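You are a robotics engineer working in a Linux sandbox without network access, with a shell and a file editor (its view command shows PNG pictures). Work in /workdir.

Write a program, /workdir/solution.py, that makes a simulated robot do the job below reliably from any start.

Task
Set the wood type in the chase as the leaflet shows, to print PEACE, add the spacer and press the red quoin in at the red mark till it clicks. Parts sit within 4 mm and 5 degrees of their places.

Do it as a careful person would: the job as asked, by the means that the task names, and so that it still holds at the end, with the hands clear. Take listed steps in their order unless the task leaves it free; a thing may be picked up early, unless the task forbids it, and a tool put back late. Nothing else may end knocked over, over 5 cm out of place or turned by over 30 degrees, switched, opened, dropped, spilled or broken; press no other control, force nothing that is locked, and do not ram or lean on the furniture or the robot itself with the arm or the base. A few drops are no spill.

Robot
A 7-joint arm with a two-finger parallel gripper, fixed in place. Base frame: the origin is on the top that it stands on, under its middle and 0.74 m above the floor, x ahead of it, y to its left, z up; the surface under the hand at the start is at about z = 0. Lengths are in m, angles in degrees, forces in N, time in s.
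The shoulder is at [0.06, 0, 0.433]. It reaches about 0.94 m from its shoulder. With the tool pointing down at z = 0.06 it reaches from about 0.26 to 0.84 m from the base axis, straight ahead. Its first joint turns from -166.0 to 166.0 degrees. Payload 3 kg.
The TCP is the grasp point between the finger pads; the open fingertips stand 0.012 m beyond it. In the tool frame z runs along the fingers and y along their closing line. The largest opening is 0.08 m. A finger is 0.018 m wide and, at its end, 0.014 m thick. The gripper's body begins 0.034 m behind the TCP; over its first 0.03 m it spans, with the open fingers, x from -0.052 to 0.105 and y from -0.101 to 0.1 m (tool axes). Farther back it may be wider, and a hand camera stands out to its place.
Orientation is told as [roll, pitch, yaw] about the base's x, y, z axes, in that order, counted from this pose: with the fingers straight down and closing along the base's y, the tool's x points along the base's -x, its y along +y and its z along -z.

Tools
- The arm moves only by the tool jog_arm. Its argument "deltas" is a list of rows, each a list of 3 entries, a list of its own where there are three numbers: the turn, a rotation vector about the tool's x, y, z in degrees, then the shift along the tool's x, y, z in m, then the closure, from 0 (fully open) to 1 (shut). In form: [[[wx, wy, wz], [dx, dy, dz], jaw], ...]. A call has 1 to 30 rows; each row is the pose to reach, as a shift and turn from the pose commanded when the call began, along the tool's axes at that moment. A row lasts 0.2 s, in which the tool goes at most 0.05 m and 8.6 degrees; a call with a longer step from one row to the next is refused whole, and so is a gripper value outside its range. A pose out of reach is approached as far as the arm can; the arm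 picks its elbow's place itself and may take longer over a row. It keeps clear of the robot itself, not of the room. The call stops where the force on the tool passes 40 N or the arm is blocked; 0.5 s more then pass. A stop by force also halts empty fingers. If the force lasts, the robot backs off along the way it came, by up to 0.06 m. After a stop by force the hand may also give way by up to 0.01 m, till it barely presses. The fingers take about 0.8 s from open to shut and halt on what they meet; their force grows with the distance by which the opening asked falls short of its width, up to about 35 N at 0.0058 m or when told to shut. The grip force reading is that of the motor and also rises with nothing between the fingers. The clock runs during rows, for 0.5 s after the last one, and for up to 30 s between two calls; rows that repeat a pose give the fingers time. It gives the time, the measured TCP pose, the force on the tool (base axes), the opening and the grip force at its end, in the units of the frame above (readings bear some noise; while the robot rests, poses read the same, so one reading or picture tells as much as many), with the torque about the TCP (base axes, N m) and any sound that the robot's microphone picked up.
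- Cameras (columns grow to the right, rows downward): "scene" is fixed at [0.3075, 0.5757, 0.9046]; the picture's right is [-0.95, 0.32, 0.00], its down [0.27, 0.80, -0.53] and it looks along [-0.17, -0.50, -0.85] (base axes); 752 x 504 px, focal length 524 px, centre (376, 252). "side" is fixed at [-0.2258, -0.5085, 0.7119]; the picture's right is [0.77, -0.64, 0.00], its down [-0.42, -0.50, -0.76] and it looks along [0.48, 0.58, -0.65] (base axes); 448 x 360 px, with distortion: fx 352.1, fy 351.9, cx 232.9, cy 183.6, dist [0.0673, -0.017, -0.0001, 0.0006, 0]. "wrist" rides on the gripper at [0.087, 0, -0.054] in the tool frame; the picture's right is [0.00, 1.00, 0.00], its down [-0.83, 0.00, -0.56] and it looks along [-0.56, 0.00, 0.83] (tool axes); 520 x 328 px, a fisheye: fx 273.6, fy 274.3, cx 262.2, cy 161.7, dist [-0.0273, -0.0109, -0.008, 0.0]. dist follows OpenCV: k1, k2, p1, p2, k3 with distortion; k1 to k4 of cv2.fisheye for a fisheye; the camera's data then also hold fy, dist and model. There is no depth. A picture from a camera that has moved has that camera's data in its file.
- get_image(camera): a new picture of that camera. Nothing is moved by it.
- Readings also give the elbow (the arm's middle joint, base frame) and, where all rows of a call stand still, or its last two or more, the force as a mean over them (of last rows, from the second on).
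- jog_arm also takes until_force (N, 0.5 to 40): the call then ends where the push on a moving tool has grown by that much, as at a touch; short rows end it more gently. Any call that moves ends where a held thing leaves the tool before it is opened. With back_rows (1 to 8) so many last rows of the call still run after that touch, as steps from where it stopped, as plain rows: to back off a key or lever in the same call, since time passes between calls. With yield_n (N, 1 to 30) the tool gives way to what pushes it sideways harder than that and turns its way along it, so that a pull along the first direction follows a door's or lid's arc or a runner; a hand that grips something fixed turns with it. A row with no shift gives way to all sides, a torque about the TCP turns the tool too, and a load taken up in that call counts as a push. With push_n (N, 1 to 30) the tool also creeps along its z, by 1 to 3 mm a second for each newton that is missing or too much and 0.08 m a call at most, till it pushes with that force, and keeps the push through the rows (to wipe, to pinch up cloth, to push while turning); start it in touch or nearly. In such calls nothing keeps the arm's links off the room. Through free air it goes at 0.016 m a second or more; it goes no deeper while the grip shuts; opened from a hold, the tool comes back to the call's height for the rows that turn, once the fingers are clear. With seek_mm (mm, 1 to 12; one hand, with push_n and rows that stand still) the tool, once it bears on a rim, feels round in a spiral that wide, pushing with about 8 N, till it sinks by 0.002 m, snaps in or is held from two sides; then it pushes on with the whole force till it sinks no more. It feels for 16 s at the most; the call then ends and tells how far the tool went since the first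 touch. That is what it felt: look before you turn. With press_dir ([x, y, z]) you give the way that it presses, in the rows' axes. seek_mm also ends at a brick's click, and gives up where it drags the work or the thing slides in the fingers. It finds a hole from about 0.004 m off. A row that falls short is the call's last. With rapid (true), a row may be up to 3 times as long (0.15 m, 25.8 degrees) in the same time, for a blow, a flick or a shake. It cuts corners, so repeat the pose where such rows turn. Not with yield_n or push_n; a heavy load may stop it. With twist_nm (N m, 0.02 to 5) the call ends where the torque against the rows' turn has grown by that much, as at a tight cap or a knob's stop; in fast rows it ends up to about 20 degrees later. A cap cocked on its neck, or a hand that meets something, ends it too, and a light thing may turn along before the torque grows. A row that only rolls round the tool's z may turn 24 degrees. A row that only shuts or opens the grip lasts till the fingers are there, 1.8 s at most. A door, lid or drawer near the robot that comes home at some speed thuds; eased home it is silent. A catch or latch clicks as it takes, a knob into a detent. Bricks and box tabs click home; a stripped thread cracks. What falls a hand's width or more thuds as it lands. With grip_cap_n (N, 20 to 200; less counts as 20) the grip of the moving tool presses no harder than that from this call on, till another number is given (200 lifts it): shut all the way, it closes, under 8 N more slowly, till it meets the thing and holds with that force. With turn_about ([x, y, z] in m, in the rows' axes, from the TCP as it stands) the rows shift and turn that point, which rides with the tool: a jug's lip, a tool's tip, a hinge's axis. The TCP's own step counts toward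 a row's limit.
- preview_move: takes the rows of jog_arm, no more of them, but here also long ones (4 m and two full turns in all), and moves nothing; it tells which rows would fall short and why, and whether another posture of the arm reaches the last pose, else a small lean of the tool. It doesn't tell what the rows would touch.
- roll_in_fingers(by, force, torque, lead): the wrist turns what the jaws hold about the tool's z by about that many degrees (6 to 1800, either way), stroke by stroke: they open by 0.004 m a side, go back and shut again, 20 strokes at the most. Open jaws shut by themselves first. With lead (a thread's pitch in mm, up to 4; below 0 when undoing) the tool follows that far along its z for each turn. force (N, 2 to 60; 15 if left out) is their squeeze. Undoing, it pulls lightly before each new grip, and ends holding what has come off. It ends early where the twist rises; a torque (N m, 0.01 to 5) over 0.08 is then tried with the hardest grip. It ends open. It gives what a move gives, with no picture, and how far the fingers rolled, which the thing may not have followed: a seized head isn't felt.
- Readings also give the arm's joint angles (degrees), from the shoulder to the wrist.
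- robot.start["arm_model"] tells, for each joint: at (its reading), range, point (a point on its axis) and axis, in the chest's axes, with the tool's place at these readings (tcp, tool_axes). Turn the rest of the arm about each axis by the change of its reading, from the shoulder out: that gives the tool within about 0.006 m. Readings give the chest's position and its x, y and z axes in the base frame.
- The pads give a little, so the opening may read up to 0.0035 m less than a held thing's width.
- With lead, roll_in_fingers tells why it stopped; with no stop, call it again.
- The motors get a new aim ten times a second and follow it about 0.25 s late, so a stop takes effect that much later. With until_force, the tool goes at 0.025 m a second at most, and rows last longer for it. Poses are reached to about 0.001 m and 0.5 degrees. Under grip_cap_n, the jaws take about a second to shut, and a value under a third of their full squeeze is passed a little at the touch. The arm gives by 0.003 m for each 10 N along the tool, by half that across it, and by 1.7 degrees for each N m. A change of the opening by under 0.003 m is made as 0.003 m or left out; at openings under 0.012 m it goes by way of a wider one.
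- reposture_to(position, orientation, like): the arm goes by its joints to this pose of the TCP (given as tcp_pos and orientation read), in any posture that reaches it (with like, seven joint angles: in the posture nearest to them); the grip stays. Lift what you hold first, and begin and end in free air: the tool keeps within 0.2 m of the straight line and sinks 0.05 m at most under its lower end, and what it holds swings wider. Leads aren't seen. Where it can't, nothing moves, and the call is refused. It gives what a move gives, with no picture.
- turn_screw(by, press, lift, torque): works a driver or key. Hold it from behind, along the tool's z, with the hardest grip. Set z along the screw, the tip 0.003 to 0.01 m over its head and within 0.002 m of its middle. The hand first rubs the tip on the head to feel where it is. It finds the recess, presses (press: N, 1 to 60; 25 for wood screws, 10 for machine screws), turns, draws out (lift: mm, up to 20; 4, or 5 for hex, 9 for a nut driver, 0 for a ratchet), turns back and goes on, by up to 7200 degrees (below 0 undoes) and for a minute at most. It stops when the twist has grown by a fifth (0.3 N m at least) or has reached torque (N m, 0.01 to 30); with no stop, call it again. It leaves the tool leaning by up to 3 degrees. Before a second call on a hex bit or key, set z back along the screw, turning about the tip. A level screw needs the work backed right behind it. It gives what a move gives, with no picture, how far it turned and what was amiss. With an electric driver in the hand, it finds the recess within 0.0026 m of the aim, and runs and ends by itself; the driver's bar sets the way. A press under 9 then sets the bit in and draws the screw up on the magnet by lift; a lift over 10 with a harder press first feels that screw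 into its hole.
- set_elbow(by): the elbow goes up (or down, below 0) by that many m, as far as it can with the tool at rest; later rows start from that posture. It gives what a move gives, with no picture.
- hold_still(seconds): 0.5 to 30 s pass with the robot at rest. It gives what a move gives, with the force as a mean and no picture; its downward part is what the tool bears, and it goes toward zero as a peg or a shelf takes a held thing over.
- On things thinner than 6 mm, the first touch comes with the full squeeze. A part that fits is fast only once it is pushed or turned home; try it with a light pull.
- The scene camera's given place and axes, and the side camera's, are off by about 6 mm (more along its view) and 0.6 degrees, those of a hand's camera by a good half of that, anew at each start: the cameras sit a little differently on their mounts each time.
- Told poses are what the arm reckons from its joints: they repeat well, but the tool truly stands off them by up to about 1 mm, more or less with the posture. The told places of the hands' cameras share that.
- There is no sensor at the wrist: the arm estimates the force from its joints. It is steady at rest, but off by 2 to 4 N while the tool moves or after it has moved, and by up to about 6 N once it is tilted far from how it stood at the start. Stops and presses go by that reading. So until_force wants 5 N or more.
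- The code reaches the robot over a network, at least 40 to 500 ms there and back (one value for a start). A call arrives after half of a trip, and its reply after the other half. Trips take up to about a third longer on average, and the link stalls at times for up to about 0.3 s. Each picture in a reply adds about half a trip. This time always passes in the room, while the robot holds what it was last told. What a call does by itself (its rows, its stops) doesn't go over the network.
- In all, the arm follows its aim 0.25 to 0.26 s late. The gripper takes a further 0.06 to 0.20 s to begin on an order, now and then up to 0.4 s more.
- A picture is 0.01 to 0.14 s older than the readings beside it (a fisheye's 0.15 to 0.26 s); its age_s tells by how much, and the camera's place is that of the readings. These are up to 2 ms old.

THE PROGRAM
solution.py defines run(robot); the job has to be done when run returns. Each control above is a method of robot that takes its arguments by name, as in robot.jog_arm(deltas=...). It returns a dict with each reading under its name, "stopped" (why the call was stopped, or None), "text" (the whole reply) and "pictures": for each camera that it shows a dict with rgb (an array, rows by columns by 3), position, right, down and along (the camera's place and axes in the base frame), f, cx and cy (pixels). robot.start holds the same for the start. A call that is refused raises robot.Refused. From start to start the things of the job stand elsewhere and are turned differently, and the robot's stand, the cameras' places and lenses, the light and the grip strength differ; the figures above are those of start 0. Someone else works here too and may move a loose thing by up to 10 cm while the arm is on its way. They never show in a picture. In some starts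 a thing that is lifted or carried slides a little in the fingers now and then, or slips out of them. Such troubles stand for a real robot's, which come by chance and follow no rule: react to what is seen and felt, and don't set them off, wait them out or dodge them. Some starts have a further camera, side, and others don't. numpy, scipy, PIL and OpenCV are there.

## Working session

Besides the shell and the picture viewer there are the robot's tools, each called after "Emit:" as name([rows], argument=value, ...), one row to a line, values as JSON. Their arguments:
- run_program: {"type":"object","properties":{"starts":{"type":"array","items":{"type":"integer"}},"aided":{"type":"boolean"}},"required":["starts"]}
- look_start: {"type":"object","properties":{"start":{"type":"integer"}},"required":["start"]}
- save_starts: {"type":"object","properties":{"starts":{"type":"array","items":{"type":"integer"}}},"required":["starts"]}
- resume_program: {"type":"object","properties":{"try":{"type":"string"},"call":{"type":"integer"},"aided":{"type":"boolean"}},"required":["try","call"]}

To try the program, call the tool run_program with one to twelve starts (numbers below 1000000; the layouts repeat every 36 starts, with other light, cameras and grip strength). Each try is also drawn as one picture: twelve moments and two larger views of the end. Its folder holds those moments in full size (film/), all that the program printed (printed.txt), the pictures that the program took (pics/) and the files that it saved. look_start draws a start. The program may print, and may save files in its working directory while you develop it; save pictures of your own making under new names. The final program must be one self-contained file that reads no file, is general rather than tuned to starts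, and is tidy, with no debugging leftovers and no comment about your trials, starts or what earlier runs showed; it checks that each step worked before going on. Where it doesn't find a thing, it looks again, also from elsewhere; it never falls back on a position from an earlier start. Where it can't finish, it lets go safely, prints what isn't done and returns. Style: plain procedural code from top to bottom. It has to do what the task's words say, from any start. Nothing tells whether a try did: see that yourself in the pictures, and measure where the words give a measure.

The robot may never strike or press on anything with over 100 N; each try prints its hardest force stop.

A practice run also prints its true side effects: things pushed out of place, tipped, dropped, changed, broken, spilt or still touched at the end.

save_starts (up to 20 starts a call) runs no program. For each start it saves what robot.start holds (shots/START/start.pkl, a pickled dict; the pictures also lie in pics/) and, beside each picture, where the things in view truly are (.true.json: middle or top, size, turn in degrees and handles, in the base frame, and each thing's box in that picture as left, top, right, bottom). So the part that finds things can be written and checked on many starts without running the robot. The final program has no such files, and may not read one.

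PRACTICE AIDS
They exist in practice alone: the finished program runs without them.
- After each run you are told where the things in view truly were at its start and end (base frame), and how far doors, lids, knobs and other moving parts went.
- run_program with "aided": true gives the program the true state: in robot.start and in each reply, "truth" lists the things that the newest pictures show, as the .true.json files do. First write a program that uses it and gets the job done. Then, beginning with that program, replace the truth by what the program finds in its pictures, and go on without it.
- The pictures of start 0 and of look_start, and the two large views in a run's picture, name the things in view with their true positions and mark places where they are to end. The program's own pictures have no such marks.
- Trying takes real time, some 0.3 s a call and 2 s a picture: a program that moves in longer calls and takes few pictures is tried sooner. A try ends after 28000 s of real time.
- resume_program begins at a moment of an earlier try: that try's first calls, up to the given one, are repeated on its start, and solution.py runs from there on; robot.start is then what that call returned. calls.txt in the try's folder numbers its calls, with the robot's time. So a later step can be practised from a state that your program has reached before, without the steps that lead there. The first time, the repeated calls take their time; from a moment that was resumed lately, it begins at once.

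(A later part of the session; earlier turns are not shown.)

```bash
cd /workdir && cat src/e_look.py; sed -n 185,212p src/c_camera.py
```

```text
# ---------------------------------------------------------------- choosing views
def view_worth(job, eyes, points, distance):
    """How well cameras at these poses would show each point, and the directions that they see it from."""
    at = project(job.lens, carry_points(invert(eyes), points)) - [job.lens["cx"], job.lens["cy"]]
    inside = np.clip(np.minimum(0.8 - length(at) / job.lens["f"], 0.2 - at[..., 1] / job.lens["f"]) * 12, 0, 1)
    inside *= np.clip((job.lens["cy"] + at[..., 1]) / 25, 0, 1)
    sight = spot(eyes)[:, None] - points
    near = np.minimum(1, distance / length(sight)) ** 2
    steep = np.interp(unit(sight)[..., 2], [0.35, 0.65, 0.94, 1], [0, 1, 1, 0.4])
    return inside * near * steep * ~hidden(spot(eyes), points, room_solids(job)), unit(sight)


def look_at(job, points, distance, views):
    """Add the wrist view to a list that adds most to what those views show of the points."""
    aims = points[np.unique(np.linspace(0, len(points) - 1, 15).astype(int))]
    index, bearing, tilt, away = grid(np.arange(len(aims)), np.arange(0, 360, 30 if len(aims) > 1 else 15),
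                                      [-24, -10, 4, 18], np.array([0.95, 1.2, 1.7][:2 + (len(aims) == 1)]) * distance)
    focus = carry_points(job.wrist_camera, away[:, None] * unit(np.array([0, -0.12, 1])))
    tools = pose_of(position=aims[index]) @ turn(Z, bearing) @ DOWN @ turn(Y, tilt) @ pose_of(position=-focus)
    joints, strain, gap = check_ways(tools[:, None], job.reply["gripper_width"], all_solids(job))
    able = gap > 0.012
    joints, strain = joints[able, 0], strain[able]
    worth, sight = view_worth(job, tools[able] @ job.wrist_camera, points, distance)
    for view in views:
        had, direction = view_worth(job, view.pose[None], points, distance)
        worth *= 1 - had * (0.5 + 0.45 * np.exp(5 * ((sight * direction).sum(-1) - 1)))
    effort = strain / 8 + length((joints - joint_angles(job)) * [1, 1, 1, 1, 0.5, 0.5, 0.3]) / 600
    for choice in np.argsort(-worth.sum(1) / (1 + effort))[:40:5]:
        if travel(job, joints[choice]):
            views.append(take_view(job))
            return


def best_views(job, views, point, count):
    """The views that show a point best, from different sides."""
    worth, sight = view_worth(job, np.array([view.pose for view in views]), point[None], 0.1)
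    worth, chosen = worth[:, 0] + [1e-3 * seen_by(view, point[None], room_solids(job))[0] for view in views], []
    while len(chosen) < count and worth.max() > 0:
        chosen.append(worth.argmax())
        worth *= 1 - np.exp(8 * (sight[:, 0] @ sight[chosen[-1], 0] - 1))
        worth[chosen] = 0
    return [views[i] for i in chosen]


# ---------------------------------------------------------------- surveying the bench
def board_area(job, margin):
    """Points that cover the board and the table around it."""
    x, y = grid(np.linspace(-1, 1, 21) * (BOARD_HALF[0] + margin), np.linspace(-BOARD_HALF[1] - margin, 0.17, 9))
    return carry_points(job.board, np.c_[x, y, np.full_like(x, 0.02)])


def leaflet_poses(job, x, foot, yaw):
    return job.board @ flat(x, foot, yaw) @ turn(X, 90 - LEAFLET_LEAN) @ shift(y=LEAFLET_HALF[1])


def set_chase(job, pose):
    for part in job.parts:
        if part.placed:
            part.pose = pose @ invert(job.chase) @ part.pose
    job.chase = pose


def set_board(job, pose, doubt):
    """Note the board's pose. Until the leaflet is seen, keep a wide berth of where it stands behind the board."""
    job.board = pose
    set_chase(job, pose @ shift(*CHASE_ON_BOARD))
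    job.leaflet, job.leaflet_doubt = leaflet_poses(job, -0.04, 0.17, 0), doubt


def find_leaflet(job, views):
    """Place the leaflet's face where its outline meets the most edges."""
    model = relief_edges(rectangle(LEAFLET_HALF), 0, 0, 0.02, lighter_outside=0)
    x, foot, yaw = grid(np.arange(-0.2, 0.15, 0.007), np.arange(0.15, 0.25, 0.004), np.arange(-6, 6.1, 1.5))
    poses, score = leaflet_poses(job, x, foot, yaw), 0
    for view in views:
        edges = np.ascontiguousarray(cues_of(job, view.colour, view.valid, 2)[..., :2])
        at, ahead = (pixels(view, carry_points(poses, model[::2, 0] + step * model[::2, 1])) for step in (0, 1e-4))
        score = score + (sample(edges, at) * doubled_direction(ahead - at)).sum((1, 2))
    pose, _, share = fit_edges(views, model, poses[score.argmax()], [6 * MM, 4 * MM, 4 * MM, 0.5, 1, 1],
                               np.array([6, 4, 3]) * MM, stand_solids())
    if share > 0.5:
        job.leaflet, job.leaflet_doubt = pose, 4 * MM


def fit_board(job, views, margin):
    """Look all over the board, fit it and the wrist camera's mount, and take its colour. Returns whether it fits."""
    for count in range(8):
        look_at(job, board_area(job, margin), 0.28, views)
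        if count in (2, 7) and views:
            set_board(job, search_board(job, views, job.board, (0.48, 0.25), 3 * MM, np.arange(-6, 6.1))[0], 0.02)
    if not views:
        return False
    fits = [fit_edges(views, BOARD_EDGES, job.board @ shift(y=aside * MM), [0.01, 0.01, 0, 0, 0, 2],
                      np.array([8, 6, 4, 3, 2, 2]) * MM, stand_solids() + part_solids(job), job.mount)
            for aside in (0, -6, 6)]
    pose, mount, share = max(fits, key=lambda fit: fit[2])
    if share < 0.55:
        return False
    job.mount = mount
    for view in views:
        view.pose = view.told @ nudge(mount)
    set_board(job, pose, 0.02)
    points = board_area(job, -0.01)
    points = points[beyond_board(job, points).max(1) < -0.005]
    colours = [sample(view.colour, pixels(view, points))[seen_by(view, points, all_solids(job))] for view in views]
    job.board_colour = np.median(np.concatenate(colours), 0).astype(np.float32)
    find_leaflet(job, views)
    return True


def find_board(job, views):
    """Find the board, starting from the given views and adding more from high up. Returns close views of it."""
    x, y = grid(np.arange(0.2, 0.8, 0.1), np.arange(-0.6, 0.61, 0.15))
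    for _ in range(4):
        pose, lead = search_board(job, views, shift(0.35), (0.8, 1.0), 8 * MM, np.arange(0, 360, 3))
        if lead > 1.15:
            set_board(job, pose, 0.05)
            close_views = []
            if fit_board(job, close_views, 0.07):
                return close_views
        for _ in range(2):
            look_at(job, np.c_[x, y, np.zeros_like(x)], 0.55, views)
    raise Unfinished("the board with the chase was not found")


def hue_map(job, views, points):
    """How much each point has the hues of a part in all the views. In the dark chase, ink doesn't count."""
    total, weights = 0, 0.03
    for view in views:
        shown = seen_by(view, points, room_solids(job))
        hues = cues_of(job, sample(view.colour, pixels(view, points)), shown, 1)[..., INK:METAL] + 0.5
        weight = view_worth(job, view.pose[None], points.reshape(-1, 3), 0.28)[0].reshape(shown.shape) + 0.01
        weight *= cv2.erode(np.float32(shown), np.ones((3, 3)))
        total, weights = total + hues * weight[..., None], weights + weight
    ink, *hues = np.moveaxis(total / weights[..., None], -1, 0)
    coloured = np.max(hues, 0)
    on_chase = np.abs(carry_points(invert(job.chase), points)[..., :2])
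    off_chase, in_channel = (on_chase - PLATE_HALF).max(-1) > 0.008, (on_chase < CHANNEL_HALF).all(-1)
    on_board = beyond_board(job, points).max(-1) < -0.01
    amid = np.maximum(cv2.dilate(ramp(coloured, 0.4, 0.9), np.ones((11, 11))), on_board)
    return np.minimum(ramp(coloured, 0.15, 0.6) + ramp(ink, 0.2, 0.5) * off_chase * amid, 1) * (1 + 2 * in_channel)


def part_at(job, views, point, kinds, anyhow=False):
    """The part that the views show at a point, with all the guesses at its kind and pose; None if there is none."""
    views, solids = best_views(job, views, point, 4), screens(job)
    guesses = guesses_at(job, views, point, kinds, solids, anyhow) if views else []
    best = max(guesses, key=lambda guess: guess.score, default=None)
    if best and length((spot(best.pose) - point)[:2]) > 0.01:
        guesses += guesses_at(job, views, spot(best.pose), kinds, solids, anyhow)
    guesses = [guess for guess in guesses if guess.quality > 0.15
               and all(length(spot(guess.pose) - spot(other.pose)) > 0.014 for other in job.parts)]
    if not guesses:
        return None
    guesses.sort(key=lambda guess: -guess.score)
    return SimpleNamespace(**vars(guesses[0]), guesses=guesses, views=views, placed=False, named=False)


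def find_coloured(job, views):
    """Add the wood type and the quoin where the views show them and they are not known yet."""
    points = map_points(job.board, BOARD_HALF + 0.2, 3 * MM, 0.022)
    blobs = hue_map(job, views, points)
    for _ in range(18):
        for part in job.parts:
            blobs[(np.abs(carry_points(invert(part.pose), points)) < SIZE[part.kind] / 2 + 8 * MM).all(-1)] = 0
        smooth = cv2.GaussianBlur(blobs, (0, 0), 3.5)
        if smooth.max() < 0.3:
            break
        point = points.reshape(-1, 3)[smooth.argmax()]
        blobs[length(points - point) < 0.018] = 0
        part = part_at(job, views, point, COLOURED)
        job.parts += [part] if part else []


def find_spacer(job, views, area):
    """Add the spacer. Bare metal has no hue of its own, so its outline is tried all over the area."""
    points = map_points(job.board, BOARD_HALF + 0.2, 0.03, 0.022).reshape(-1, 3)
    points = points[length(points[:, None] - area).min(1) < 0.04]
    solids = room_solids(job) + part_solids(job)
    rough = []
    for point in points[gaps(pose_of(position=points)[:, None], np.zeros(3), np.zeros(1), solids) > 0]:
        showing = best_views(job, views, point, 3)
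        rough += rough_guesses(job, showing, point, ["spacer"])[:1] if showing else []
    rough.sort(key=lambda entry: -entry[0])
    found = [part_at(job, views, spot(pose), ["spacer"]) for _, _, pose, _ in rough[:12]]
    job.parts += sorted(filter(None, found), key=lambda part: -part.score)[:1]


def name_parts(job):
    """Give each loose part the kind that fits it best, with no kind more often than the set has it.

    One that is left over and lies within another part was only seen twice.
    """
    loose = [part for part in job.parts if not part.placed]
    stock = LINE[len(job.parts) - len(loose):] + SPARES
    scores = np.array([[max((guess.score for guess in part.guesses if guess.kind == kind), default=0)
                        for kind in stock] for part in loose]).reshape(-1, len(stock))
    for part in loose:
        part.named = False
    for row, column in zip(*linear_sum_assignment(scores, maximize=True)):
        if scores[row, column] > 0:
            guess = next(guess for guess in loose[row].guesses if guess.kind == stock[column])
            vars(loose[row]).update(vars(guess), named=True)
    for part in [part for part in loose if not part.named and len(job.parts) > 1]:
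        if gaps(part.pose[None, None], SIZE[part.kind] / 2, np.zeros(1), part_solids(job, part))[0] < -2 * MM:
            forget(job, part)


def forget(job, part):
    job.parts = [other for other in job.parts if other is not part]


def list_parts(job, views, area):
    """Bring the list of parts up to date with fresh views of an area."""
    for part in job.parts:
        if not part.placed and length(area - spot(part.pose)).min() < 0.04:
            showing = best_views(job, views, spot(part.pose), 3)
            if not part.named or showing and agreement(job, showing, part.kind, part.pose)[1] < 0.15:
                forget(job, part)
    find_coloured(job, views)
    if all(part.kind != "spacer" for part in job.parts):
        find_spacer(job, views, area)
    name_parts(job)



def search_board(job, views, frame, half, cell, yaws):
    """Correlate the board's warm outline and the chase's dark rails with the views. Returns the pose and its lead."""
    points, evidence, cover = map_points(frame, half, cell, FLOOR), 0, 0.5
    for view in views:
        colour = sample(view.colour, pixels(view, points))
        shown = cv2.erode(seen_by(view, points, room_solids(job)[:1]).astype(np.float32), np.ones((7, 7)))
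        slopes = map_slopes(np.dstack([colour[..., 0] - colour[..., 2], colour[..., 1] / 2]))
        evidence = evidence + slopes / (length(slopes) + 0.05)[..., None] * shown[..., None, None]
        cover = cover + shown
    evidence = (evidence / np.sqrt(cover)[..., None, None]).reshape(points.shape[:2] + (4,)).astype(np.float32)
    found = []
    for yaw in yaws:
        extent = np.abs(turn(Z, yaw)[:2, :2]) @ BOARD_HALF + 5 * cell
        on_board = np.abs(map_points(turn(Z, -yaw), extent, cell, 0))[..., :2]
        on_chase = np.abs(map_points(shift(*-CHASE_ON_BOARD) @ turn(Z, -yaw), extent, cell, 0))[..., :2]
        board, plate, rails, channel = (np.clip((size - where).min(-1) / cell + 0.5, 0, 1) for size, where in
                                        ((BOARD_HALF, on_board), (PLATE_HALF, on_chase), (RAILS_HALF, on_chase),
                                         (CHANNEL_HALF, on_chase)))
        template = map_slopes(np.dstack([board - plate, channel - rails]).astype(np.float32))
        scores = cv2.matchTemplate(evidence, template.reshape(board.shape + (4,)), cv2.TM_CCORR)
        _, score, _, (column, row) = cv2.minMaxLoc(scores)
        x, y = (np.array([column, row]) - (np.array(scores.shape[::-1]) - 1) / 2) * cell
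        found.append((score, frame @ flat(x, y, yaw)))
    score, pose = max(found, key=lambda entry: entry[0])
    return pose, score / max([other for other, rival in found if angle_between(pose, rival) > 20], default=score)
```

```bash
cd /workdir && cat src/f_plan.py
```

```text
# ---------------------------------------------------------------- planning grips and places
# A grip is the tool's pose in a part's frame. A way holds the tool's poses from hovering down to its work.
PAD = 8.4 * MM  # from the TCP to the middle of the pads' tips
DEPTHS, DEPTH_COSTS = np.array([3.2, 5.5, 7.5]) * MM, np.array([0.8, 0.1, 0])
PICK_ROOM, RELEASE_ROOM = 9 * MM, 4.5 * MM  # by how much the jaws are wider than the part
SLIDE = 3 * MM  # how far short of its slot a part is lowered
BOARD_SLIDE = 43 * MM
LEEWAY = 2 * MM  # how much of the solids' margins may be given up when there is no other way
REGRIP_COST, GRAZE_COST, DEAD_END = 2.5, 25, 60


def sink_grips(kind, frames, depths):
    """Grips that point at a part's middle as the frames do, with the pads that deep in its body."""
    relief = RELIEF * Z * (kind in GLYPHS)
    to_face = ((SIZE[kind] - relief) / 2 / (np.abs(frames[..., :3, 2]) + 1e-9)).min(-1)
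    return pose_of(position=-relief / 2) @ frames @ shift(z=depths - to_face - PAD)


def square_grips(kind, step=7.5):
    """The grips across each pair of a part's faces, from all around and at each depth, with their costs."""
    across = np.array([turn(Z, angle) for angle in (0, 180, 90, -90)] + [turn(X, 90), turn(X, -90)])
    frames = (across[:, None] @ DOWN @ turn(Y, np.arange(0, 360, step))).reshape(-1, 1, 4, 4)
    return sink_grips(kind, frames, DEPTHS).reshape(-1, 4, 4), np.tile(DEPTH_COSTS, len(frames))


def askew_grips(part):
    """Level grips from any side, which hold a part by its edges where the hand cannot get square to its faces."""
    yaw, tilt, depth = grid(np.arange(0, 360, 7.5), np.arange(-30, 53, 7.5), DEPTHS[1:])
    frames = invert(pose_of(part.pose[:3, :3])) @ turn(Z, yaw) @ DOWN @ turn(Y, tilt)
    grips = sink_grips(part.kind, frames, depth)
    return grips, (skew_of(grips) / 15) ** 2


def skew_of(grips):
    return np.degrees(np.arccos(np.minimum(np.abs(grips[..., :3, 1]).max(-1), 1)))


def grip_width(kind, grips):
    return np.abs(grips[..., :3, 1]) @ SIZE[kind]


def ways_to(poses, grips):
    """The ways for taking parts at these poses, or for putting them there."""
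    upmost = np.abs(poses[..., 2, :3]) == np.abs(poses[..., 2, :3]).max(-1, keepdims=True)
    up = unit((poses[..., :3, :3] @ (np.sign(poses[..., 2, :3]) * upmost)[..., None])[..., 0])
    above = pose_of(position=0.026 * up) @ poses @ grips
    return np.stack([above @ shift(z=-0.025), above, poses @ grips], -3)


def way_costs(job, ways, opening, but):
    """What each way costs: inf where it is barred, and more where the hand has failed before."""
    _, strain, gap = check_ways(ways, opening, all_solids(job, but))
    tightness = np.where(gap > 0, 1.5 * np.exp(-np.abs(gap) / (1.5 * MM)), GRAZE_COST - 2 * gap / MM)
    costs = np.where(gap > -LEEWAY, strain + tightness + 2 * (1 - ways[:, -1, 2, 2] ** 2), np.inf)
    for failed in job.failed:
        costs += 3 * (length(spot(ways[:, -1]) - spot(failed)) < 0.012) * (angle_between(ways[:, -1], failed) < 10)
    return costs


def grip_costs(job, part, poses, grips, room):
    """What it costs to have the hand at a part, for poses of the part and grips that broadcast together."""
    poses, grips = np.broadcast_arrays(poses, grips)
    tools = poses @ grips
    costs = np.full(tools.shape[:-2], np.inf)
    downward = (tools[..., 2, 2] < -0.57) & (np.abs(tools[..., 2, 1]) < 0.55)
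    costs[downward] = way_costs(job, ways_to(poses[downward], grips[downward]),
                                grip_width(part.kind, grips[downward]) + room, part)
    return costs


def slot_pose(job, slot):
    """Where a part of the line belongs. The quoin takes the middle of what the others leave."""
    end = CHANNEL_HALF[0] - sum(WIDTH[kind] for kind in LINE[:slot]) * MM
    size = SIZE[LINE[slot]]
    x = (end - CHANNEL_HALF[0]) / 2 if LINE[slot] == "quoin" else end - size[0] / 2
    return job.chase @ shift(x, 0, FLOOR + size[2] / 2)


def like_poses(kind):
    """The turns that leave a standing part looking the same."""
    return turn(Z, np.array([0] if kind in GLYPHS else [0, 180]))


def finger_way(job, part, touches, direction, stroke, opening):
    """Of the tool poses that touch a part, the best to come down beside it and then push it by a stroke, or None."""
    start = pose_of(position=-4 * MM * direction) @ touches
    above = shift(z=0.02) @ start
    ways = np.stack([above @ shift(z=-0.025), above, start, pose_of(position=stroke * direction) @ touches], 1)
    costs = way_costs(job, ways, opening, part)
    costs[(costs > GRAZE_COST) | (check_ways(ways[:, :3], opening, all_solids(job))[2] <= 0)] = np.inf
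    return ways[np.argmin(costs + 200 * touches[:, 2, 3])] if np.isfinite(costs.min()) else None


def pushing_way(job, part, slot, short):
    """The way for pushing a part home that stands short of its slot, or None.

    The pad of one open finger pushes, since rubber keeps the part from rolling; the other passes over the line.
    """
    back = spot(invert(job.chase) @ slot_pose(job, slot))[0] - short - SIZE[part.kind][0] / 2
    side, tilt, height = grid([-1, 1], np.arange(-30, 53, 7.5), np.array([4, 5.5, 7, 8.5]) * MM)
    touches = (job.chase @ shift(back, 0, RAIL_TOP + height) @ turn(Y, -12) @ turn(Z, 90 * side) @ DOWN
               @ turn(Y, tilt) @ shift(0, -side * OPEN / 2, -FINGERTIP))
    return finger_way(job, part, touches, job.chase[:3, 0], short, OPEN)


def chase_places(job, part, slot, grips):
    """For each grip, the cost of the best place to let go in the channel, and that place in the slot's frame.

    Where the hand has no room at the slot, the part is set down short of it or let go a little above the floor.
    """
    room = spot(invert(job.chase) @ slot_pose(job, slot))[0] + CHANNEL_HALF[0] - SIZE[part.kind][0] / 2 - MM
    shorts = [0] if part.kind == "quoin" else np.unique(np.minimum([SLIDE, 0.019, 0.06, 0.12], room))
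    shorts = [short for short in shorts if short <= SLIDE or pushing_way(job, part, slot, short) is not None]
    highs = np.arange(1, 14 if part.kind == "quoin" else 8, 2) * MM
    short, high, like = grid(shorts, highs, range(len(like_poses(part.kind))))
    places = shift(-short, 0, high) @ like_poses(part.kind)[like]
    extra = (short > SLIDE) * (REGRIP_COST + 1) + short * 20 + high * 200
    costs = np.full((len(places), len(grips)), np.inf)
    for i in np.argsort(extra):
        open_to_better = (costs.min(0) > extra[i] + 1) & (skew_of(grips) < 5)
        costs[i, open_to_better] = extra[i] + grip_costs(job, part, slot_pose(job, slot) @ places[i],
                                                         grips[open_to_better], RELEASE_ROOM)
    return costs.min(0) + 3 * (1 - grips[:, 2, 2] ** 2), places[costs.argmin(0)]


def slid(job, move):
    """The job as it would stand with the board and all the parts moved by a step."""
    after, move = SimpleNamespace(**vars(job)), shift(*move)
    after.board, after.chase = move @ job.board, move @ job.chase
    after.parts = [SimpleNamespace(kind=part.kind, pose=move @ part.pose) for part in job.parts]
    return after


def setting_cost(job, slot, move):
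    """What it costs at best to put a slot's part in once the board has moved, inf if the hand has no room for it."""
    after, (grips, costs) = slid(job, move), square_grips(LINE[slot])
    moving = [solid(after.board, (0, 0, 0), (*BOARD_HALF, BOARD_TOP))] + part_solids(after)
    poses, halves, radii = (np.array(column) for column in zip(*moving))
    to_leaflet = gaps(poses[None], halves, radii, room_solids(job)[-1:])[0]
    after.parts = [SimpleNamespace(kind=LINE[earlier], pose=slot_pose(after, earlier)) for earlier in range(slot)]
    costs = costs + chase_places(after, SimpleNamespace(kind=LINE[slot]), slot, grips)[0]
    return costs.min() + max(15 - to_leaflet / MM, 0) / 3 * bool(np.any(move))


def free_spots(job, part, count):
    """Spots on the board with room around them, at a handy reach and near the part."""
    x, y = grid(np.arange(-0.32, 0.321, 0.02), np.arange(-0.095, 0.1, 0.019))
    frames = job.board @ shift(x, y, BOARD_TOP)
    solids = room_solids(job) + part_solids(job, part) + [solid(job.chase, (0, 0, 0), (*PLATE_HALF, RAIL_TOP))]
    room = gaps(frames[:, None] @ shift(z=0.02), np.zeros(3), np.zeros(1), solids)
    merit = np.where(room > 0.036, np.minimum(room, 0.085), -np.inf) - 0.04 * length(spot(frames) - spot(part.pose))
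    merit -= (length(spot(frames) - SHOULDER * X) - 0.47) ** 2
    chosen = []
    while len(chosen) < count and np.isfinite(merit.max()):
        chosen.append(merit.argmax())
        merit[length(spot(frames) - spot(frames[chosen[-1]])) < 0.07] = -np.inf
    return frames[chosen]


def board_rests(job, part, slot):
    """Poses on the board where a part can be gripped anew, and what it costs to go on from each."""
    grips, costs = square_grips(part.kind)
    frames = (free_spots(job, part, 5)[:, None] @ turn(Z, np.arange(0, 360, 30))).reshape(-1, 4, 4)
    onward = np.minimum(costs + chase_places(job, part, slot, grips)[0], DEAD_END)
    setting = np.argsort(onward)[:16]
    turning = np.nonzero((np.abs(np.abs(grips[:, 2, 2]) - np.sqrt(0.5)) < 0.01) & (costs == 0))[0]
    rests, later = [], []
    for rest in [rest for kind, rest in RESTS if kind == part.kind]:
        quarters = 1 - round(rest[2, 2])
        useful = turning[grips[turning, 2, 2] * (quarters - 1.5) > 0] if quarters else setting
        rest_cost = onward.min() + 4 * REGRIP_COST * quarters if quarters else onward[setting]
        rests.append(frames @ rest)
        later.append((grip_costs(job, part, rests[-1][:, None], grips[useful], PICK_ROOM) + rest_cost).min(1))
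    return np.concatenate(rests), np.minimum(np.concatenate(later), 2 * DEAD_END) + REGRIP_COST


def board_places(job, part, rests, later, grips):
    """For each grip, the cost of the best place to let go on the board, and that place.

    The hand cannot tilt a whole quarter turn, so a part may be set on an edge from which it tips onto its face.
    """
    tilt = np.degrees(np.arcsin(np.clip((rests[:, None] @ grips)[..., 2, 0], -1, 1)))
    lean = np.clip(np.clip(tilt, -24, 42) - tilt, -16, 16)
    places = rests[:, None] @ turn(grips[:, :3, 1], lean)
    places = shift(z=BOARD_TOP - lowest(part.kind, places)) @ places
    costs = grip_costs(job, part, places, grips, RELEASE_ROOM) + later[:, None] + np.abs(lean) / 20
    return costs.min(0), places[costs.argmin(0), np.arange(len(grips))]


def plan_move(job, part, slot, grips, costs, to_chase=True):
    """Choose among grips with their costs. Returns the grip, the pose to let go at and whether that is in the chase."""
    options = []
    if to_chase:
        onward, places = chase_places(job, part, slot, grips)
        options.append((costs + onward, slot_pose(job, slot) @ places, True))
    if not options or options[0][0].min() > 2 * REGRIP_COST:
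        rests, later = board_rests(job, part, slot)
        if len(rests):
            onward, places = board_places(job, part, rests, later, grips)
            options.append((costs + onward, places, False))
    totals, places, in_chase = min(options, key=lambda option: option[0].min(), default=([np.inf], None, False))
    best = np.argmin(totals)
    if not np.isfinite(totals[best]):
        return None
    return SimpleNamespace(grip=grips[best], place=places[best], in_chase=in_chase, cost=totals[best])


def plan_pick(job, part, slot):
    """Plan with square grips and room to spare, and if that is costly also with less room and with askew grips."""
    best = None
    for (grips, costs), room, extra in ((square_grips(part.kind), PICK_ROOM, 0),
                                        (square_grips(part.kind, 1.5), 5 * MM, 4), (askew_grips(part), 5 * MM, 8)):
        costs = costs + extra + grip_costs(job, part, part.pose, grips, room)
        able = np.argsort(costs)[:min(np.isfinite(costs).sum(), 150)]
        plan = plan_move(job, part, slot, grips[able], costs[able]) if len(able) else None
        if plan and (best is None or plan.cost < best.cost):
            best = SimpleNamespace(**vars(plan), opening=min(grip_width(part.kind, plan.grip) + room, OPEN))
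        if best and best.cost < GRAZE_COST:
            break
    return best
```

```bash
cd /workdir && cat src/g_hand.py src/h_job.py
```

```text
# ---------------------------------------------------------------- handling parts
def creep(job, goal, force, step):
    """Move toward a pose till the push has grown by a force. Returns how far from it the tool is then."""
    jog(job, goal, step, until_force=force)
    return length(spot(tool_pose(job)) - spot(goal))


def noted(job, way, worked):
    """Pass on whether a step along a way worked. If it didn't, later plans prefer other ways."""
    if not worked:
        job.failed.append(way[-1])
    return worked


def go_to(job, way, opening, but):
    """Travel to the start of a way, in a posture that can follow it."""
    joints, _, gap = check_ways(way[None], opening, all_solids(job, but))
    return noted(job, way, gap[0] > -LEEWAY - MM and travel(job, joints[0, 0]) and settle_at(job, way[0], 2 * MM))


def come_down(job, way):
    """Go on from the start of a way down to its work, feeling for anything in between."""
    return noted(job, way, settle_at(job, way[1]) and creep(job, way[2], 10, 4 * MM) < 2.5 * MM)


def withdraw(job):
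    """Rise straight up from the work, then draw back along the fingers."""
    above = shift(z=0.026) @ tool_pose(job)
    jog(job, above, 0.01)
    jog(job, above @ shift(z=-0.025))


def holding(job):
    """Whether the part is still between the jaws. If it isn't, it is to be looked for under the hand."""
    if job.held is not None and job.reply["gripper_width"] < 8 * MM:
        print(f"The {job.held.kind} slipped out of the fingers.")
        job.held.pose = shift(*spot(tool_pose(job))[:2], 0.022)
        job.held = None
    return job.held is not None


def refit_part(job, views, part):
    """A known part's pose as fitted to the views."""
    level = np.abs(part.pose[2, :3]).max() > 0.9999
    doubt = [3, 3, 0, 0, 0, 5] if level else [2, 2, 2, 3, 3, 3]
    return refine_part(views, part.kind, part.pose, np.eye(4), doubt, screens(job, part))


def refit_chase(job, views):
    """Fit the chase to close views, as the arm reckons its place in this posture. Returns whether it fits."""
    solids = room_solids(job) + [(part.pose, SIZE[part.kind] / 2, MM) for part in job.parts]
    pose, _, share = fit_edges(views, CHASE_EDGES, shift(z=-job.chase[2, 3]) @ job.chase,
                               [1.5 * MM, 2 * MM, 0.5 * MM, 0, 0, 0.7], np.array([4, 2.5, 1.5, 1]) * MM, solids)
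    if share > 0.4:
        set_chase(job, pose)
    return share > 0.4


def measure_grip(job, view):
    """See how the part sits in the fingers; it may have slid."""
    kind, expected, fits = job.held.kind, view.tool @ invert(job.grip), []
    for slid, way in [(0, 0)] + list(zip(*grid(np.array([3, 6, 9]) * MM, [-40, 0, 40]))):
        start = pose_of(position=slid * (view.tool @ turn(Y, way))[:3, 2]) @ expected
        pose = refine_part([view], kind, start, view.tool, [0.4, 0.3, 0.4, 1, 0.6, 1])
        quality = agreement(job, [view], kind, pose)[1]
        if quality > 0.2:
            fits.append((quality - 40 * length(spot(pose) - spot(expected)), pose))
    job.held.pose = max(fits, key=lambda fit: fit[0], default=(0, expected))[1]
    job.grip = invert(job.held.pose) @ view.tool


def shut_grip(job, part):
    """The grip once the jaws have shut: they centre the part and, unless they hold it by its edges, turn it square."""
    in_tool = invert(tool_pose(job)) @ part.pose
    axis = np.abs(in_tool[1, :3]).argmax()
    if job.reply["gripper_width"] < SIZE[part.kind][axis] + MM:
        swing = np.cross(in_tool[:3, axis] * np.sign(in_tool[1, axis]), Y)
        in_tool = shift(z=PAD) @ turn(unit(swing), np.degrees(np.arcsin(length(swing)))) @ shift(z=-PAD) @ in_tool
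    in_tool[1, 3] = 0
    return invert(in_tool)


def pick(job, part, plan):
    """Take a part after a last look from just above it. Returns whether it is held."""
    set_jaws(job, plan.opening)
    if not go_to(job, ways_to(part.pose, plan.grip), plan.opening, part):
        return False
    view = take_view(job)
    part.pose = refit_part(job, [view] + part.views, part)
    in_sight = seen_by(view, spot(part.pose)[None], room_solids(job) + part_solids(job, part))[0]
    if in_sight and agreement(job, [view], part.kind, part.pose, screens(job, part))[1] < 0.1:
        return False
    way = ways_to(part.pose, plan.grip)
    if come_down(job, way):
        face_to_face = SIZE[part.kind][np.abs(plan.grip[:3, 1]).argmax()]
        if noted(job, way, face_to_face - 5 * MM < set_jaws(job, 0) < grip_width(part.kind, plan.grip) + 3 * MM):
            job.held, job.grip = part, shut_grip(job, part)
        else:
            set_jaws(job, plan.opening + 4 * MM)
    jog(job, way[1], 0.008)
    jog(job, way[0])
    return holding(job)


def let_go(job):
    part, job.held = job.held, None
    part.pose = tool_pose(job) @ invert(job.grip)
    set_jaws(job, max(grip_width(part.kind, job.grip), job.reply["gripper_width"]) + RELEASE_ROOM)
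    withdraw(job)


def lower_into_chase(job, way, slot):
    """Lower the held part between the rails, feeling to both sides if it meets one, and slide it up to the line."""
    for aside in np.array([0, 1.2, -1.2]) * MM:
        goal = pose_of(position=job.chase[:3, 1] * aside) @ way[2]
        if not settle_at(job, shift(z=0.013) @ goal) or not holding(job):
            return False
        if creep(job, goal, 9, 1.5 * MM) < 2.5 * MM:
            short = -spot(invert(slot_pose(job, slot)) @ goal @ invert(job.grip))[0]
            if MM < short < SLIDE + MM:
                creep(job, pose_of(position=job.chase[:3, 0] * (short + 1.5 * MM)) @ tool_pose(job), 5, 0.5 * MM)
            return True
    return False


def lower_onto_board(job, way):
    """Lower the held part till it bears. Returns whether that is on the board, and not on top of something."""
    return settle_at(job, way[1], MM) and creep(job, shift(z=-MM) @ way[2], 7, 2.5 * MM) < 11 * MM


def deliver(job, slot, tries_at_chase=4):
    """Set the held part into the chase or, where that can't be done with this grip, down on the board."""
    for attempt in range(tries_at_chase + 3):
        plan = plan_move(job, job.held, slot, job.grip[None], np.zeros(1), attempt < tries_at_chase)
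        if plan is None:
            break
        place, opening = invert(job.chase) @ plan.place, grip_width(job.held.kind, job.grip) + RELEASE_ROOM
        way = ways_to(plan.place, job.grip)
        arrived = go_to(job, way, opening, job.held) and noted(job, way, settle_at(job, way[1], MM))
        view = take_view(job)
        if not holding(job):
            return
        measure_grip(job, view)
        if not arrived:
            continue
        aligned = not plan.in_chase or refit_chase(job, [view])
        way = ways_to(job.chase @ place, job.grip)
        down = aligned and check_ways(way[None], opening, all_solids(job))[2][0] > -LEEWAY
        down = down and (lower_into_chase(job, way, slot) if plan.in_chase else lower_onto_board(job, way))
        if holding(job) and noted(job, way, down):
            return let_go(job)
        withdraw(job)
        if not holding(job):
            return
    raise Unfinished(f"the {job.held.kind} could not be set down")


def bring_fingers(job, part, way, opening):
    set_jaws(job, opening)
    return go_to(job, way, opening, part) and come_down(job, way)


def push_home(job, part, slot):
    """Push a part along the channel till it meets the line. Returns whether the hand has room for that."""
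    along, short = job.chase[:3, 0], -spot(invert(slot_pose(job, slot)) @ part.pose)[0]
    way = pushing_way(job, part, slot, short)
    if way is None:
        return False
    if bring_fingers(job, part, way, OPEN):
        if short < 6 * MM or creep(job, pose_of(position=-5 * MM * along) @ way[3], 8, 3 * MM) < 2 * MM:
            creep(job, pose_of(position=3 * MM * along) @ way[3], 5, 0.5 * MM)
        part.pose = pose_of(position=along * (short + along @ (spot(tool_pose(job)) - spot(way[3])))) @ part.pose
        jog(job, pose_of(position=-3 * MM * along) @ tool_pose(job))
    withdraw(job)
    return True


def press_quoin(job, part, slot, force):
    """Press on the quoin with the shut fingertips, up to a force. Returns whether the hand has room for that."""
    top = slot_pose(job, slot) @ shift(z=SIZE["quoin"][2] / 2)
    proud = max(spot(part.pose)[2] + SIZE["quoin"][2] / 2 - top[2, 3], MM)
    yaw, tilt = grid(np.arange(0, 360, 90), np.arange(-30, 53, 7.5))
    touches = (top @ shift(z=proud) @ turn(Z, yaw) @ DOWN @ turn(Y, tilt)
               @ shift(np.sign(tilt) * FINGER_WIDTH / 2, 0, -FINGERTIP))
    way = finger_way(job, part, touches, -Z, proud, 0)
    if way is None:
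        return False
    if bring_fingers(job, part, way, 0):
        creep(job, shift(z=-force * 0.45 * MM) @ way[3], force, MM)
    withdraw(job)
    return True


def drag_board(job, move):
    """Draw the gripped chase across the table, bearing up a little so that the board does not bind."""
    start = tool_pose(job)
    jog(job, shift(z=2 * MM) @ start)
    if not jog(job, shift(*move, 2 * MM) @ start, 2 * MM):
        jog(job, shift(*move) @ start, 2 * MM)
    moved = shift(*(spot(tool_pose(job)) - spot(start))[:2])
    for part in job.parts:
        if not part.placed and beyond_board(job, spot(part.pose)[None]).max() < 0:
            part.pose = moved @ part.pose
    job.board = moved @ job.board
    set_chase(job, moved @ job.chase)


def slide_board(job, goal):
    """Take the chase by its rails and draw it to a point, looking after each pull. Returns whether it got there."""
    x, yaw, tilt = grid(np.arange(-0.1, 0.11, 0.02), [0, 180], [-15, -7.5, 0, 7.5, 15])
    grips = shift(x, 0, FLOOR + 3 * MM + FINGERTIP + np.abs(tilt) * 0.15 * MM) @ turn(Z, yaw) @ DOWN @ turn(Y, tilt)
    for pulls in range(5):
        views = []
        for _ in range(2):
            look_at(job, carry_points(job.chase, np.outer([-1, 0, 1], X * 0.1)), 0.2, views)
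        if not views or not refit_chase(job, views):
            survey(job)
        move = (goal - spot(job.chase))[:2]
        if length(move) < 3 * MM:
            return True
        costs = 40 * np.abs(x) + sum(way_costs(state, ways_to(state.chase, grips), OPEN, None)
                                     for state in (job, slid(job, move)))
        if pulls == 4 or not np.isfinite(costs.min()):
            return False
        way = ways_to(job.chase, grips[costs.argmin()])
        if bring_fingers(job, None, way, OPEN) and set_jaws(job, 0) > 2 * RAILS_HALF[1] - 5 * MM:
            drag_board(job, move)
        set_jaws(job, OPEN)
        withdraw(job)


# ---------------------------------------------------------------- the job
def begin(robot):
    """The state of the job, which all steps share."""
    pictures = robot.start["pictures"]
    job = SimpleNamespace(robot=robot, reply=robot.start, opening=OPEN, lens=pictures["wrist"], mount=np.zeros(6),
                          board=None, chase=None, origin=None, parts=[], held=None, grip=None, failed=[],
                          clicked=False)
    job.fixed_eyes = [picture["position"] for camera, picture in pictures.items() if camera != "wrist"]
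    job.wrist_camera = invert(tool_pose(job)) @ camera_pose(job.lens)
    job.home = joint_angles(job)
    return job


def survey(job):
    """Find the board and everything on it."""
    views = [take_view(job, camera) for camera in job.robot.start["pictures"]]
    list_parts(job, find_board(job, views), board_area(job, 0.07))


def search_near(job, point):
    x, y = grid(*[np.arange(-0.12, 0.121, 0.03)] * 2)
    area, views = np.c_[x + point[0], y + point[1], np.full_like(x, 0.02)][np.hypot(x, y) < 0.13], []
    for _ in range(4):
        look_at(job, area, 0.22, views)
    if views:
        list_parts(job, views, area)


def search_widely(job):
    area, views = board_area(job, 0.18), []
    for _ in range(14):
        look_at(job, area, 0.24, views)
    if views:
        list_parts(job, views, area)


def is_plain(part):
    """Whether the views leave no doubt about a part: it fits well, and any other guess fits clearly worse."""
    rivals = [guess.score for guess in part.guesses if guess.kind != part.kind
              or angle_between(guess.pose, part.pose @ like_poses(part.kind)).min() > 8]
    simple = part.pose[2, 2] > 0.9999 and part.kind in GLYPHS
    return part.quality > 0.3 and max(rivals, default=0) < 0.9 * part.score and (simple or len(part.views) > 1)


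def align_views(job, views):
    """Fit the chase to the newest view and shift the earlier ones along, since each posture has its own error."""
    before = job.chase
    refit_chase(job, views[-1:])
    for view in views[:-1]:
        view.pose = job.chase @ invert(before) @ view.pose


def inspect(job, part):
    """Look closely at where a part is thought to be, and note what is there in its stead."""
    kinds = [part.kind] if part.kind in ("spacer", "quoin") else list(GLYPHS)
    views, point, found = [], spot(part.pose), part
    for _ in range(3):
        look_at(job, point[None], 0.15, views)
        forget(job, found)
        if views and (np.abs(spot(invert(job.chase) @ part.pose))[:2] < RAILS_HALF).all():
            align_views(job, views)
        found = part_at(job, views, point, kinds) if views else None
        if found:
            point = spot(found.pose)
            job.parts.append(found)
            if is_plain(found):
                break
    if views and (found is None or found.quality < 0.45 and not is_plain(found)):
        forget(job, found)
        leaning = part_at(job, views, point, kinds, anyhow=True)
        if leaning and leaning.quality > (found.quality + 0.12 if found else 0.25):
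            found = leaning
        job.parts += [found] if found else []
    name_parts(job)
    return found


def locate(job, slot):
    """The part for a slot, freshly inspected. Where it is missing, look around its last place, then everywhere."""
    kind, last_place, searches = LINE[slot], None, 0
    for _ in range(12):
        known = [part for part in job.parts if part.kind == kind and part.named and not part.placed]
        if known:
            part = min(known, key=lambda part: length(spot(part.pose) - spot(slot_pose(job, slot))))
            last_place, found = spot(part.pose), inspect(job, part)
            if found and found.named and found.kind == kind:
                return found
            continue
        searches += 1
        if searches == 1 and last_place is not None:
            search_near(job, last_place)
        elif searches <= 2:
            survey(job)
        elif searches <= 4:
            search_widely(job)
        else:
            break
    raise Unfinished(f"the {kind} was not found")


def make_room(job, slot):
    """Where the robot's pedestal overhangs a slot, slide the board a little way out from under it."""
    if setting_cost(job, slot, np.zeros(2)) < GRAZE_COST:
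        return
    origin = spot(job.chase) if job.origin is None else job.origin
    steps = (job.board @ turn(Z, np.arange(0, 360, 15)))[:, :3, 0] * BOARD_SLIDE
    steps = np.r_[[spot(job.chase) - origin], steps]
    costs = [sum(setting_cost(job, later, (origin + share * step - spot(job.chase))[:2])
                 for later in range(slot, len(LINE)) for share in (1, 0.88)) for step in steps]
    if np.argmin(costs):
        job.origin = origin
        slide_board(job, origin + steps[np.argmin(costs)])


def set_part(job, slot):
    """Work on one part, looking after each step, until it is seen to sit in its slot.

    A quoin that has not clicked after a light and a firm press is lifted out and put in anew.
    """
    presses = 0
    for _ in range(16):
        part = locate(job, slot)
        error = invert(slot_pose(job, slot)) @ part.pose
        (along, aside, up), askew = spot(error), angle_between(error, like_poses(part.kind)).min()
        if part.kind == "quoin":
            if job.clicked:
                part.placed = True
                return
            if presses < 2 and abs(along) < 5 * MM and abs(aside) < 3 * MM and up < 12 * MM and askew < 20:
                presses += 1
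                if press_quoin(job, part, slot, 20 if presses == 1 else 32):
                    continue
        elif abs(aside) < 3 * MM and abs(up) < 3 * MM and askew < 4.5 and along > -2 * CHANNEL_HALF[0]:
            if along > -2.5 * MM:
                part.placed = True
                return
            if push_home(job, part, slot):
                continue
        plan, presses = plan_pick(job, part, slot), 0
        if plan is None:
            raise Unfinished(f"the hand cannot get at the {part.kind}")
        if pick(job, part, plan):
            deliver(job, slot)
    raise Unfinished(f"the {LINE[slot]} would not sit in its place")


def proofread(job):
    """Look along the finished line once more, to see that every part still sits in its place."""
    views, best = [], np.zeros(len(LINE))
    for _ in range(3):
        look_at(job, np.array([spot(slot_pose(job, slot)) for slot in range(len(LINE))]), 0.18, views)
    for view in views:
        refit_chase(job, [view])
        for slot, kind in enumerate(LINE):
            pose = refine_part([view], kind, slot_pose(job, slot), job.chase, [1.5, 1, 0.5, 0, 0, 1])
            best[slot] = max(best[slot], agreement(job, [view], kind, pose)[1])
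    if best.min() < 0.1:
        raise Unfinished(f"the {LINE[best.argmin()]} is no longer seen in its place")


def stand_clear(job):
    """Put down whatever is held, open the hand and take it well away."""
    if holding(job):
        under = BOARD_TOP - lowest(job.held.kind, tool_pose(job) @ invert(job.grip)) - 0.012
        creep(job, shift(z=under) @ tool_pose(job), 7, 3 * MM)
        let_go(job)
    if not travel(job, job.home):
        jog(job, shift(z=0.15) @ tool_pose(job), until_force=10)
    set_jaws(job, OPEN)


def run(robot):
    job = begin(robot)
    try:
        survey(job)
        for slot in range(len(LINE)):
            make_room(job, slot)
            set_part(job, slot)
        if job.origin is not None and not slide_board(job, job.origin):
            print("The board could not be slid back to where it lay.")
        proofread(job)
        print("PEACE is set, and the quoin has clicked home.")
    except (Unfinished, robot.Refused) as reason:
        left = LINE[sum(part.placed for part in job.parts):]
        print(f"Not done: {reason}." + f" Still to be set: {', '.join(left)}." * bool(left))
    finally:
        stand_clear(job)
```

```bash
cd /workdir && cat lg.sh; grep -n "FAILED" runs/028_start98/log.txt; n=$(grep -n "travel: FAILED" runs/028_start98/log.txt | head -1 | cut -d: -f1); sed -n "$((n-12)),$((n+50))p" runs/028_start98/log.txt | cut -c1-230
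```

```text
#!/bin/bash
# lg.sh run from-pattern [lines]
sed -n "/$2/,\$p" runs/$1/log.txt | grep -v "refit_chase: True" | cut -c1-${4:-150} | head -${3:-60}
112:  travel: FAILED
113:  go_to: FAILED
118:  travel: FAILED
119:  go_to: FAILED
124:  travel: FAILED
125:  go_to: FAILED
 deliver #299 
  measure_grip: [-0.3, -0.1, -0.4] [-0.0, -0.5, 0.0] q0.55
  refit_chase: True [-0.0, -0.2, 0.3] [0.0, 0.0, -0.2]
  creep: #307 [-0.3, 0.2, 0.1] F[-0.1, 1.1, 0.9] 
  creep: #308 [-1.1, -0.3, 0.1] F[-4.2, 1.9, 0.1] 
 refit_chase: True [0.6, 0.2, -0.2] [0.0, 0.0, 0.1]
 refit_chase: True [-1.3, -0.1, -0.5] [0.0, 0.0, 0.1]
 inspect: #319 spacer[-97.1, 1.0, 23.4] y-0.1 t0 q0.59 s61 v2
set_part #319 quoin
 inspect: #327 quoin[232.5, 61.0, 16.6] y174.8 t90 q0.76 s193 v2
 plan_pick: y 45->-29 board [76.0, 121.1, -2.5] c7.0
 pick #327 
  travel: FAILED
  go_to: FAILED
 pick: False w0.0512 hover [0.0, 0.0, 0.0] [0.0, 0.0, 0.0]
 inspect: #335 quoin[232.3, 61.1, 16.4] y174.9 t90 q0.74 s186 v2
 plan_pick: y 45->-29 board [76.0, 121.1, -2.5] c10.0
 pick #335 
  travel: FAILED
  go_to: FAILED
 pick: False w0.0512 hover [0.0, 0.0, 0.0] [0.0, 0.0, 0.0]
 inspect: #343 quoin[232.3, 61.1, 16.4] y175.1 t90 q0.74 s187 v2
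 plan_pick: y 45->-29 board [76.0, 121.1, -2.5] c13.0
 pick #343 
  travel: FAILED
  go_to: FAILED
 pick: False w0.0512 hover [0.0, 0.0, 0.0] [0.0, 0.0, 0.0]
 inspect: #351 quoin[232.3, 61.1, 16.3] y-5.0 t90 q0.76 s191 v2
 plan_pick: z -0->-0 board [436.0, 139.4, -6.8] c15.2
 pick #351 
  creep: #361 [-0.2, 0.2, -0.1] F[1.1, 0.4, 1.2] 
 pick: True w0.0199 hover [0.0, 0.1, -0.0] [-0.1, 0.0, 0.0]
 deliver #365 
  measure_grip: [-0.2, -0.2, -0.3] [0.0, 0.1, -0.8] q0.84
  creep: #371 [0.7, 0.2, 1.1] F[-1.1, 0.9, 0.2] stop
 inspect: #382 quoin[322.1, 140.2, 16.5] y88.9 t90 q0.76 s190 v2
 plan_pick: y 52->-24 board [76.0, 121.1, -2.8] c6.1
 pick #382 
  creep: #391 [-0.7, -0.1, -0.1] F[-1.2, 0.9, 1.1] 
 pick: True w0.0414 hover [0.0, 0.1, 0.1] [0.3, 0.0, -0.0]
 deliver #395 
  measure_grip: [-0.3, 0.1, -0.2] [0.1, -0.0, -0.1] q0.91
  creep: #406 [-0.1, 1.3, 1.4] F[0.8, 0.1, 2.3] 
 inspect: #417 quoin[-42.9, 125.1, 19.6] y149.5 t0 q0.71 s179 v2
 plan_pick: y -0->-0 chase [0.0, 0.0, 1.0] c1.0
 pick #417 
  creep: #426 [0.7, 0.2, 0.3] F[-0.5, 1.9, 0.8] 
 pick: True w0.0414 hover [0.0, -0.0, 0.0] [0.0, 0.0, 0.0]
 deliver #430 
  measure_grip: [0.1, -0.1, -0.2] [0.1, -0.0, 0.0] q0.78
  refit_chase: True [-0.0, 0.1, 0.7] [0.0, 0.0, -0.1]
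  creep: #441 [-0.6, -0.1, 0.0] F[-2.3, 1.6, -0.1] 
 refit_chase: True [0.9, 0.3, -0.5] [0.0, 0.0, 0.1]
 refit_chase: True [-0.2, -0.1, -0.3] [0.0, 0.0, 0.0]
 inspect: #452 quoin[-116.9, 0.4, 25.5] y-0.1 t0 q0.85 s172 v2
 press_quoin #452 
  creep: #459 [0.2, -0.1, 0.1] F[0.1, 1.3, 1.3] 
  # 460 HEARD snap jog_arm [0.9, 0.4, 2.9]
  creep: #460 [-0.8, 0.2, 9.7] F[-0.9, 0.4, 2.9] stop
 refit_chase: True [0.5, -0.2, 0.3] [0.0, 0.0, -0.2]
 refit_chase: True [-1.1, 0.3, -0.3] [0.0, 0.0, 0.1]
 inspect: #470 quoin[-116.6, 0.3, 24.3] y-0.0 t0 q0.78 s163 v2
proofread #470 
```

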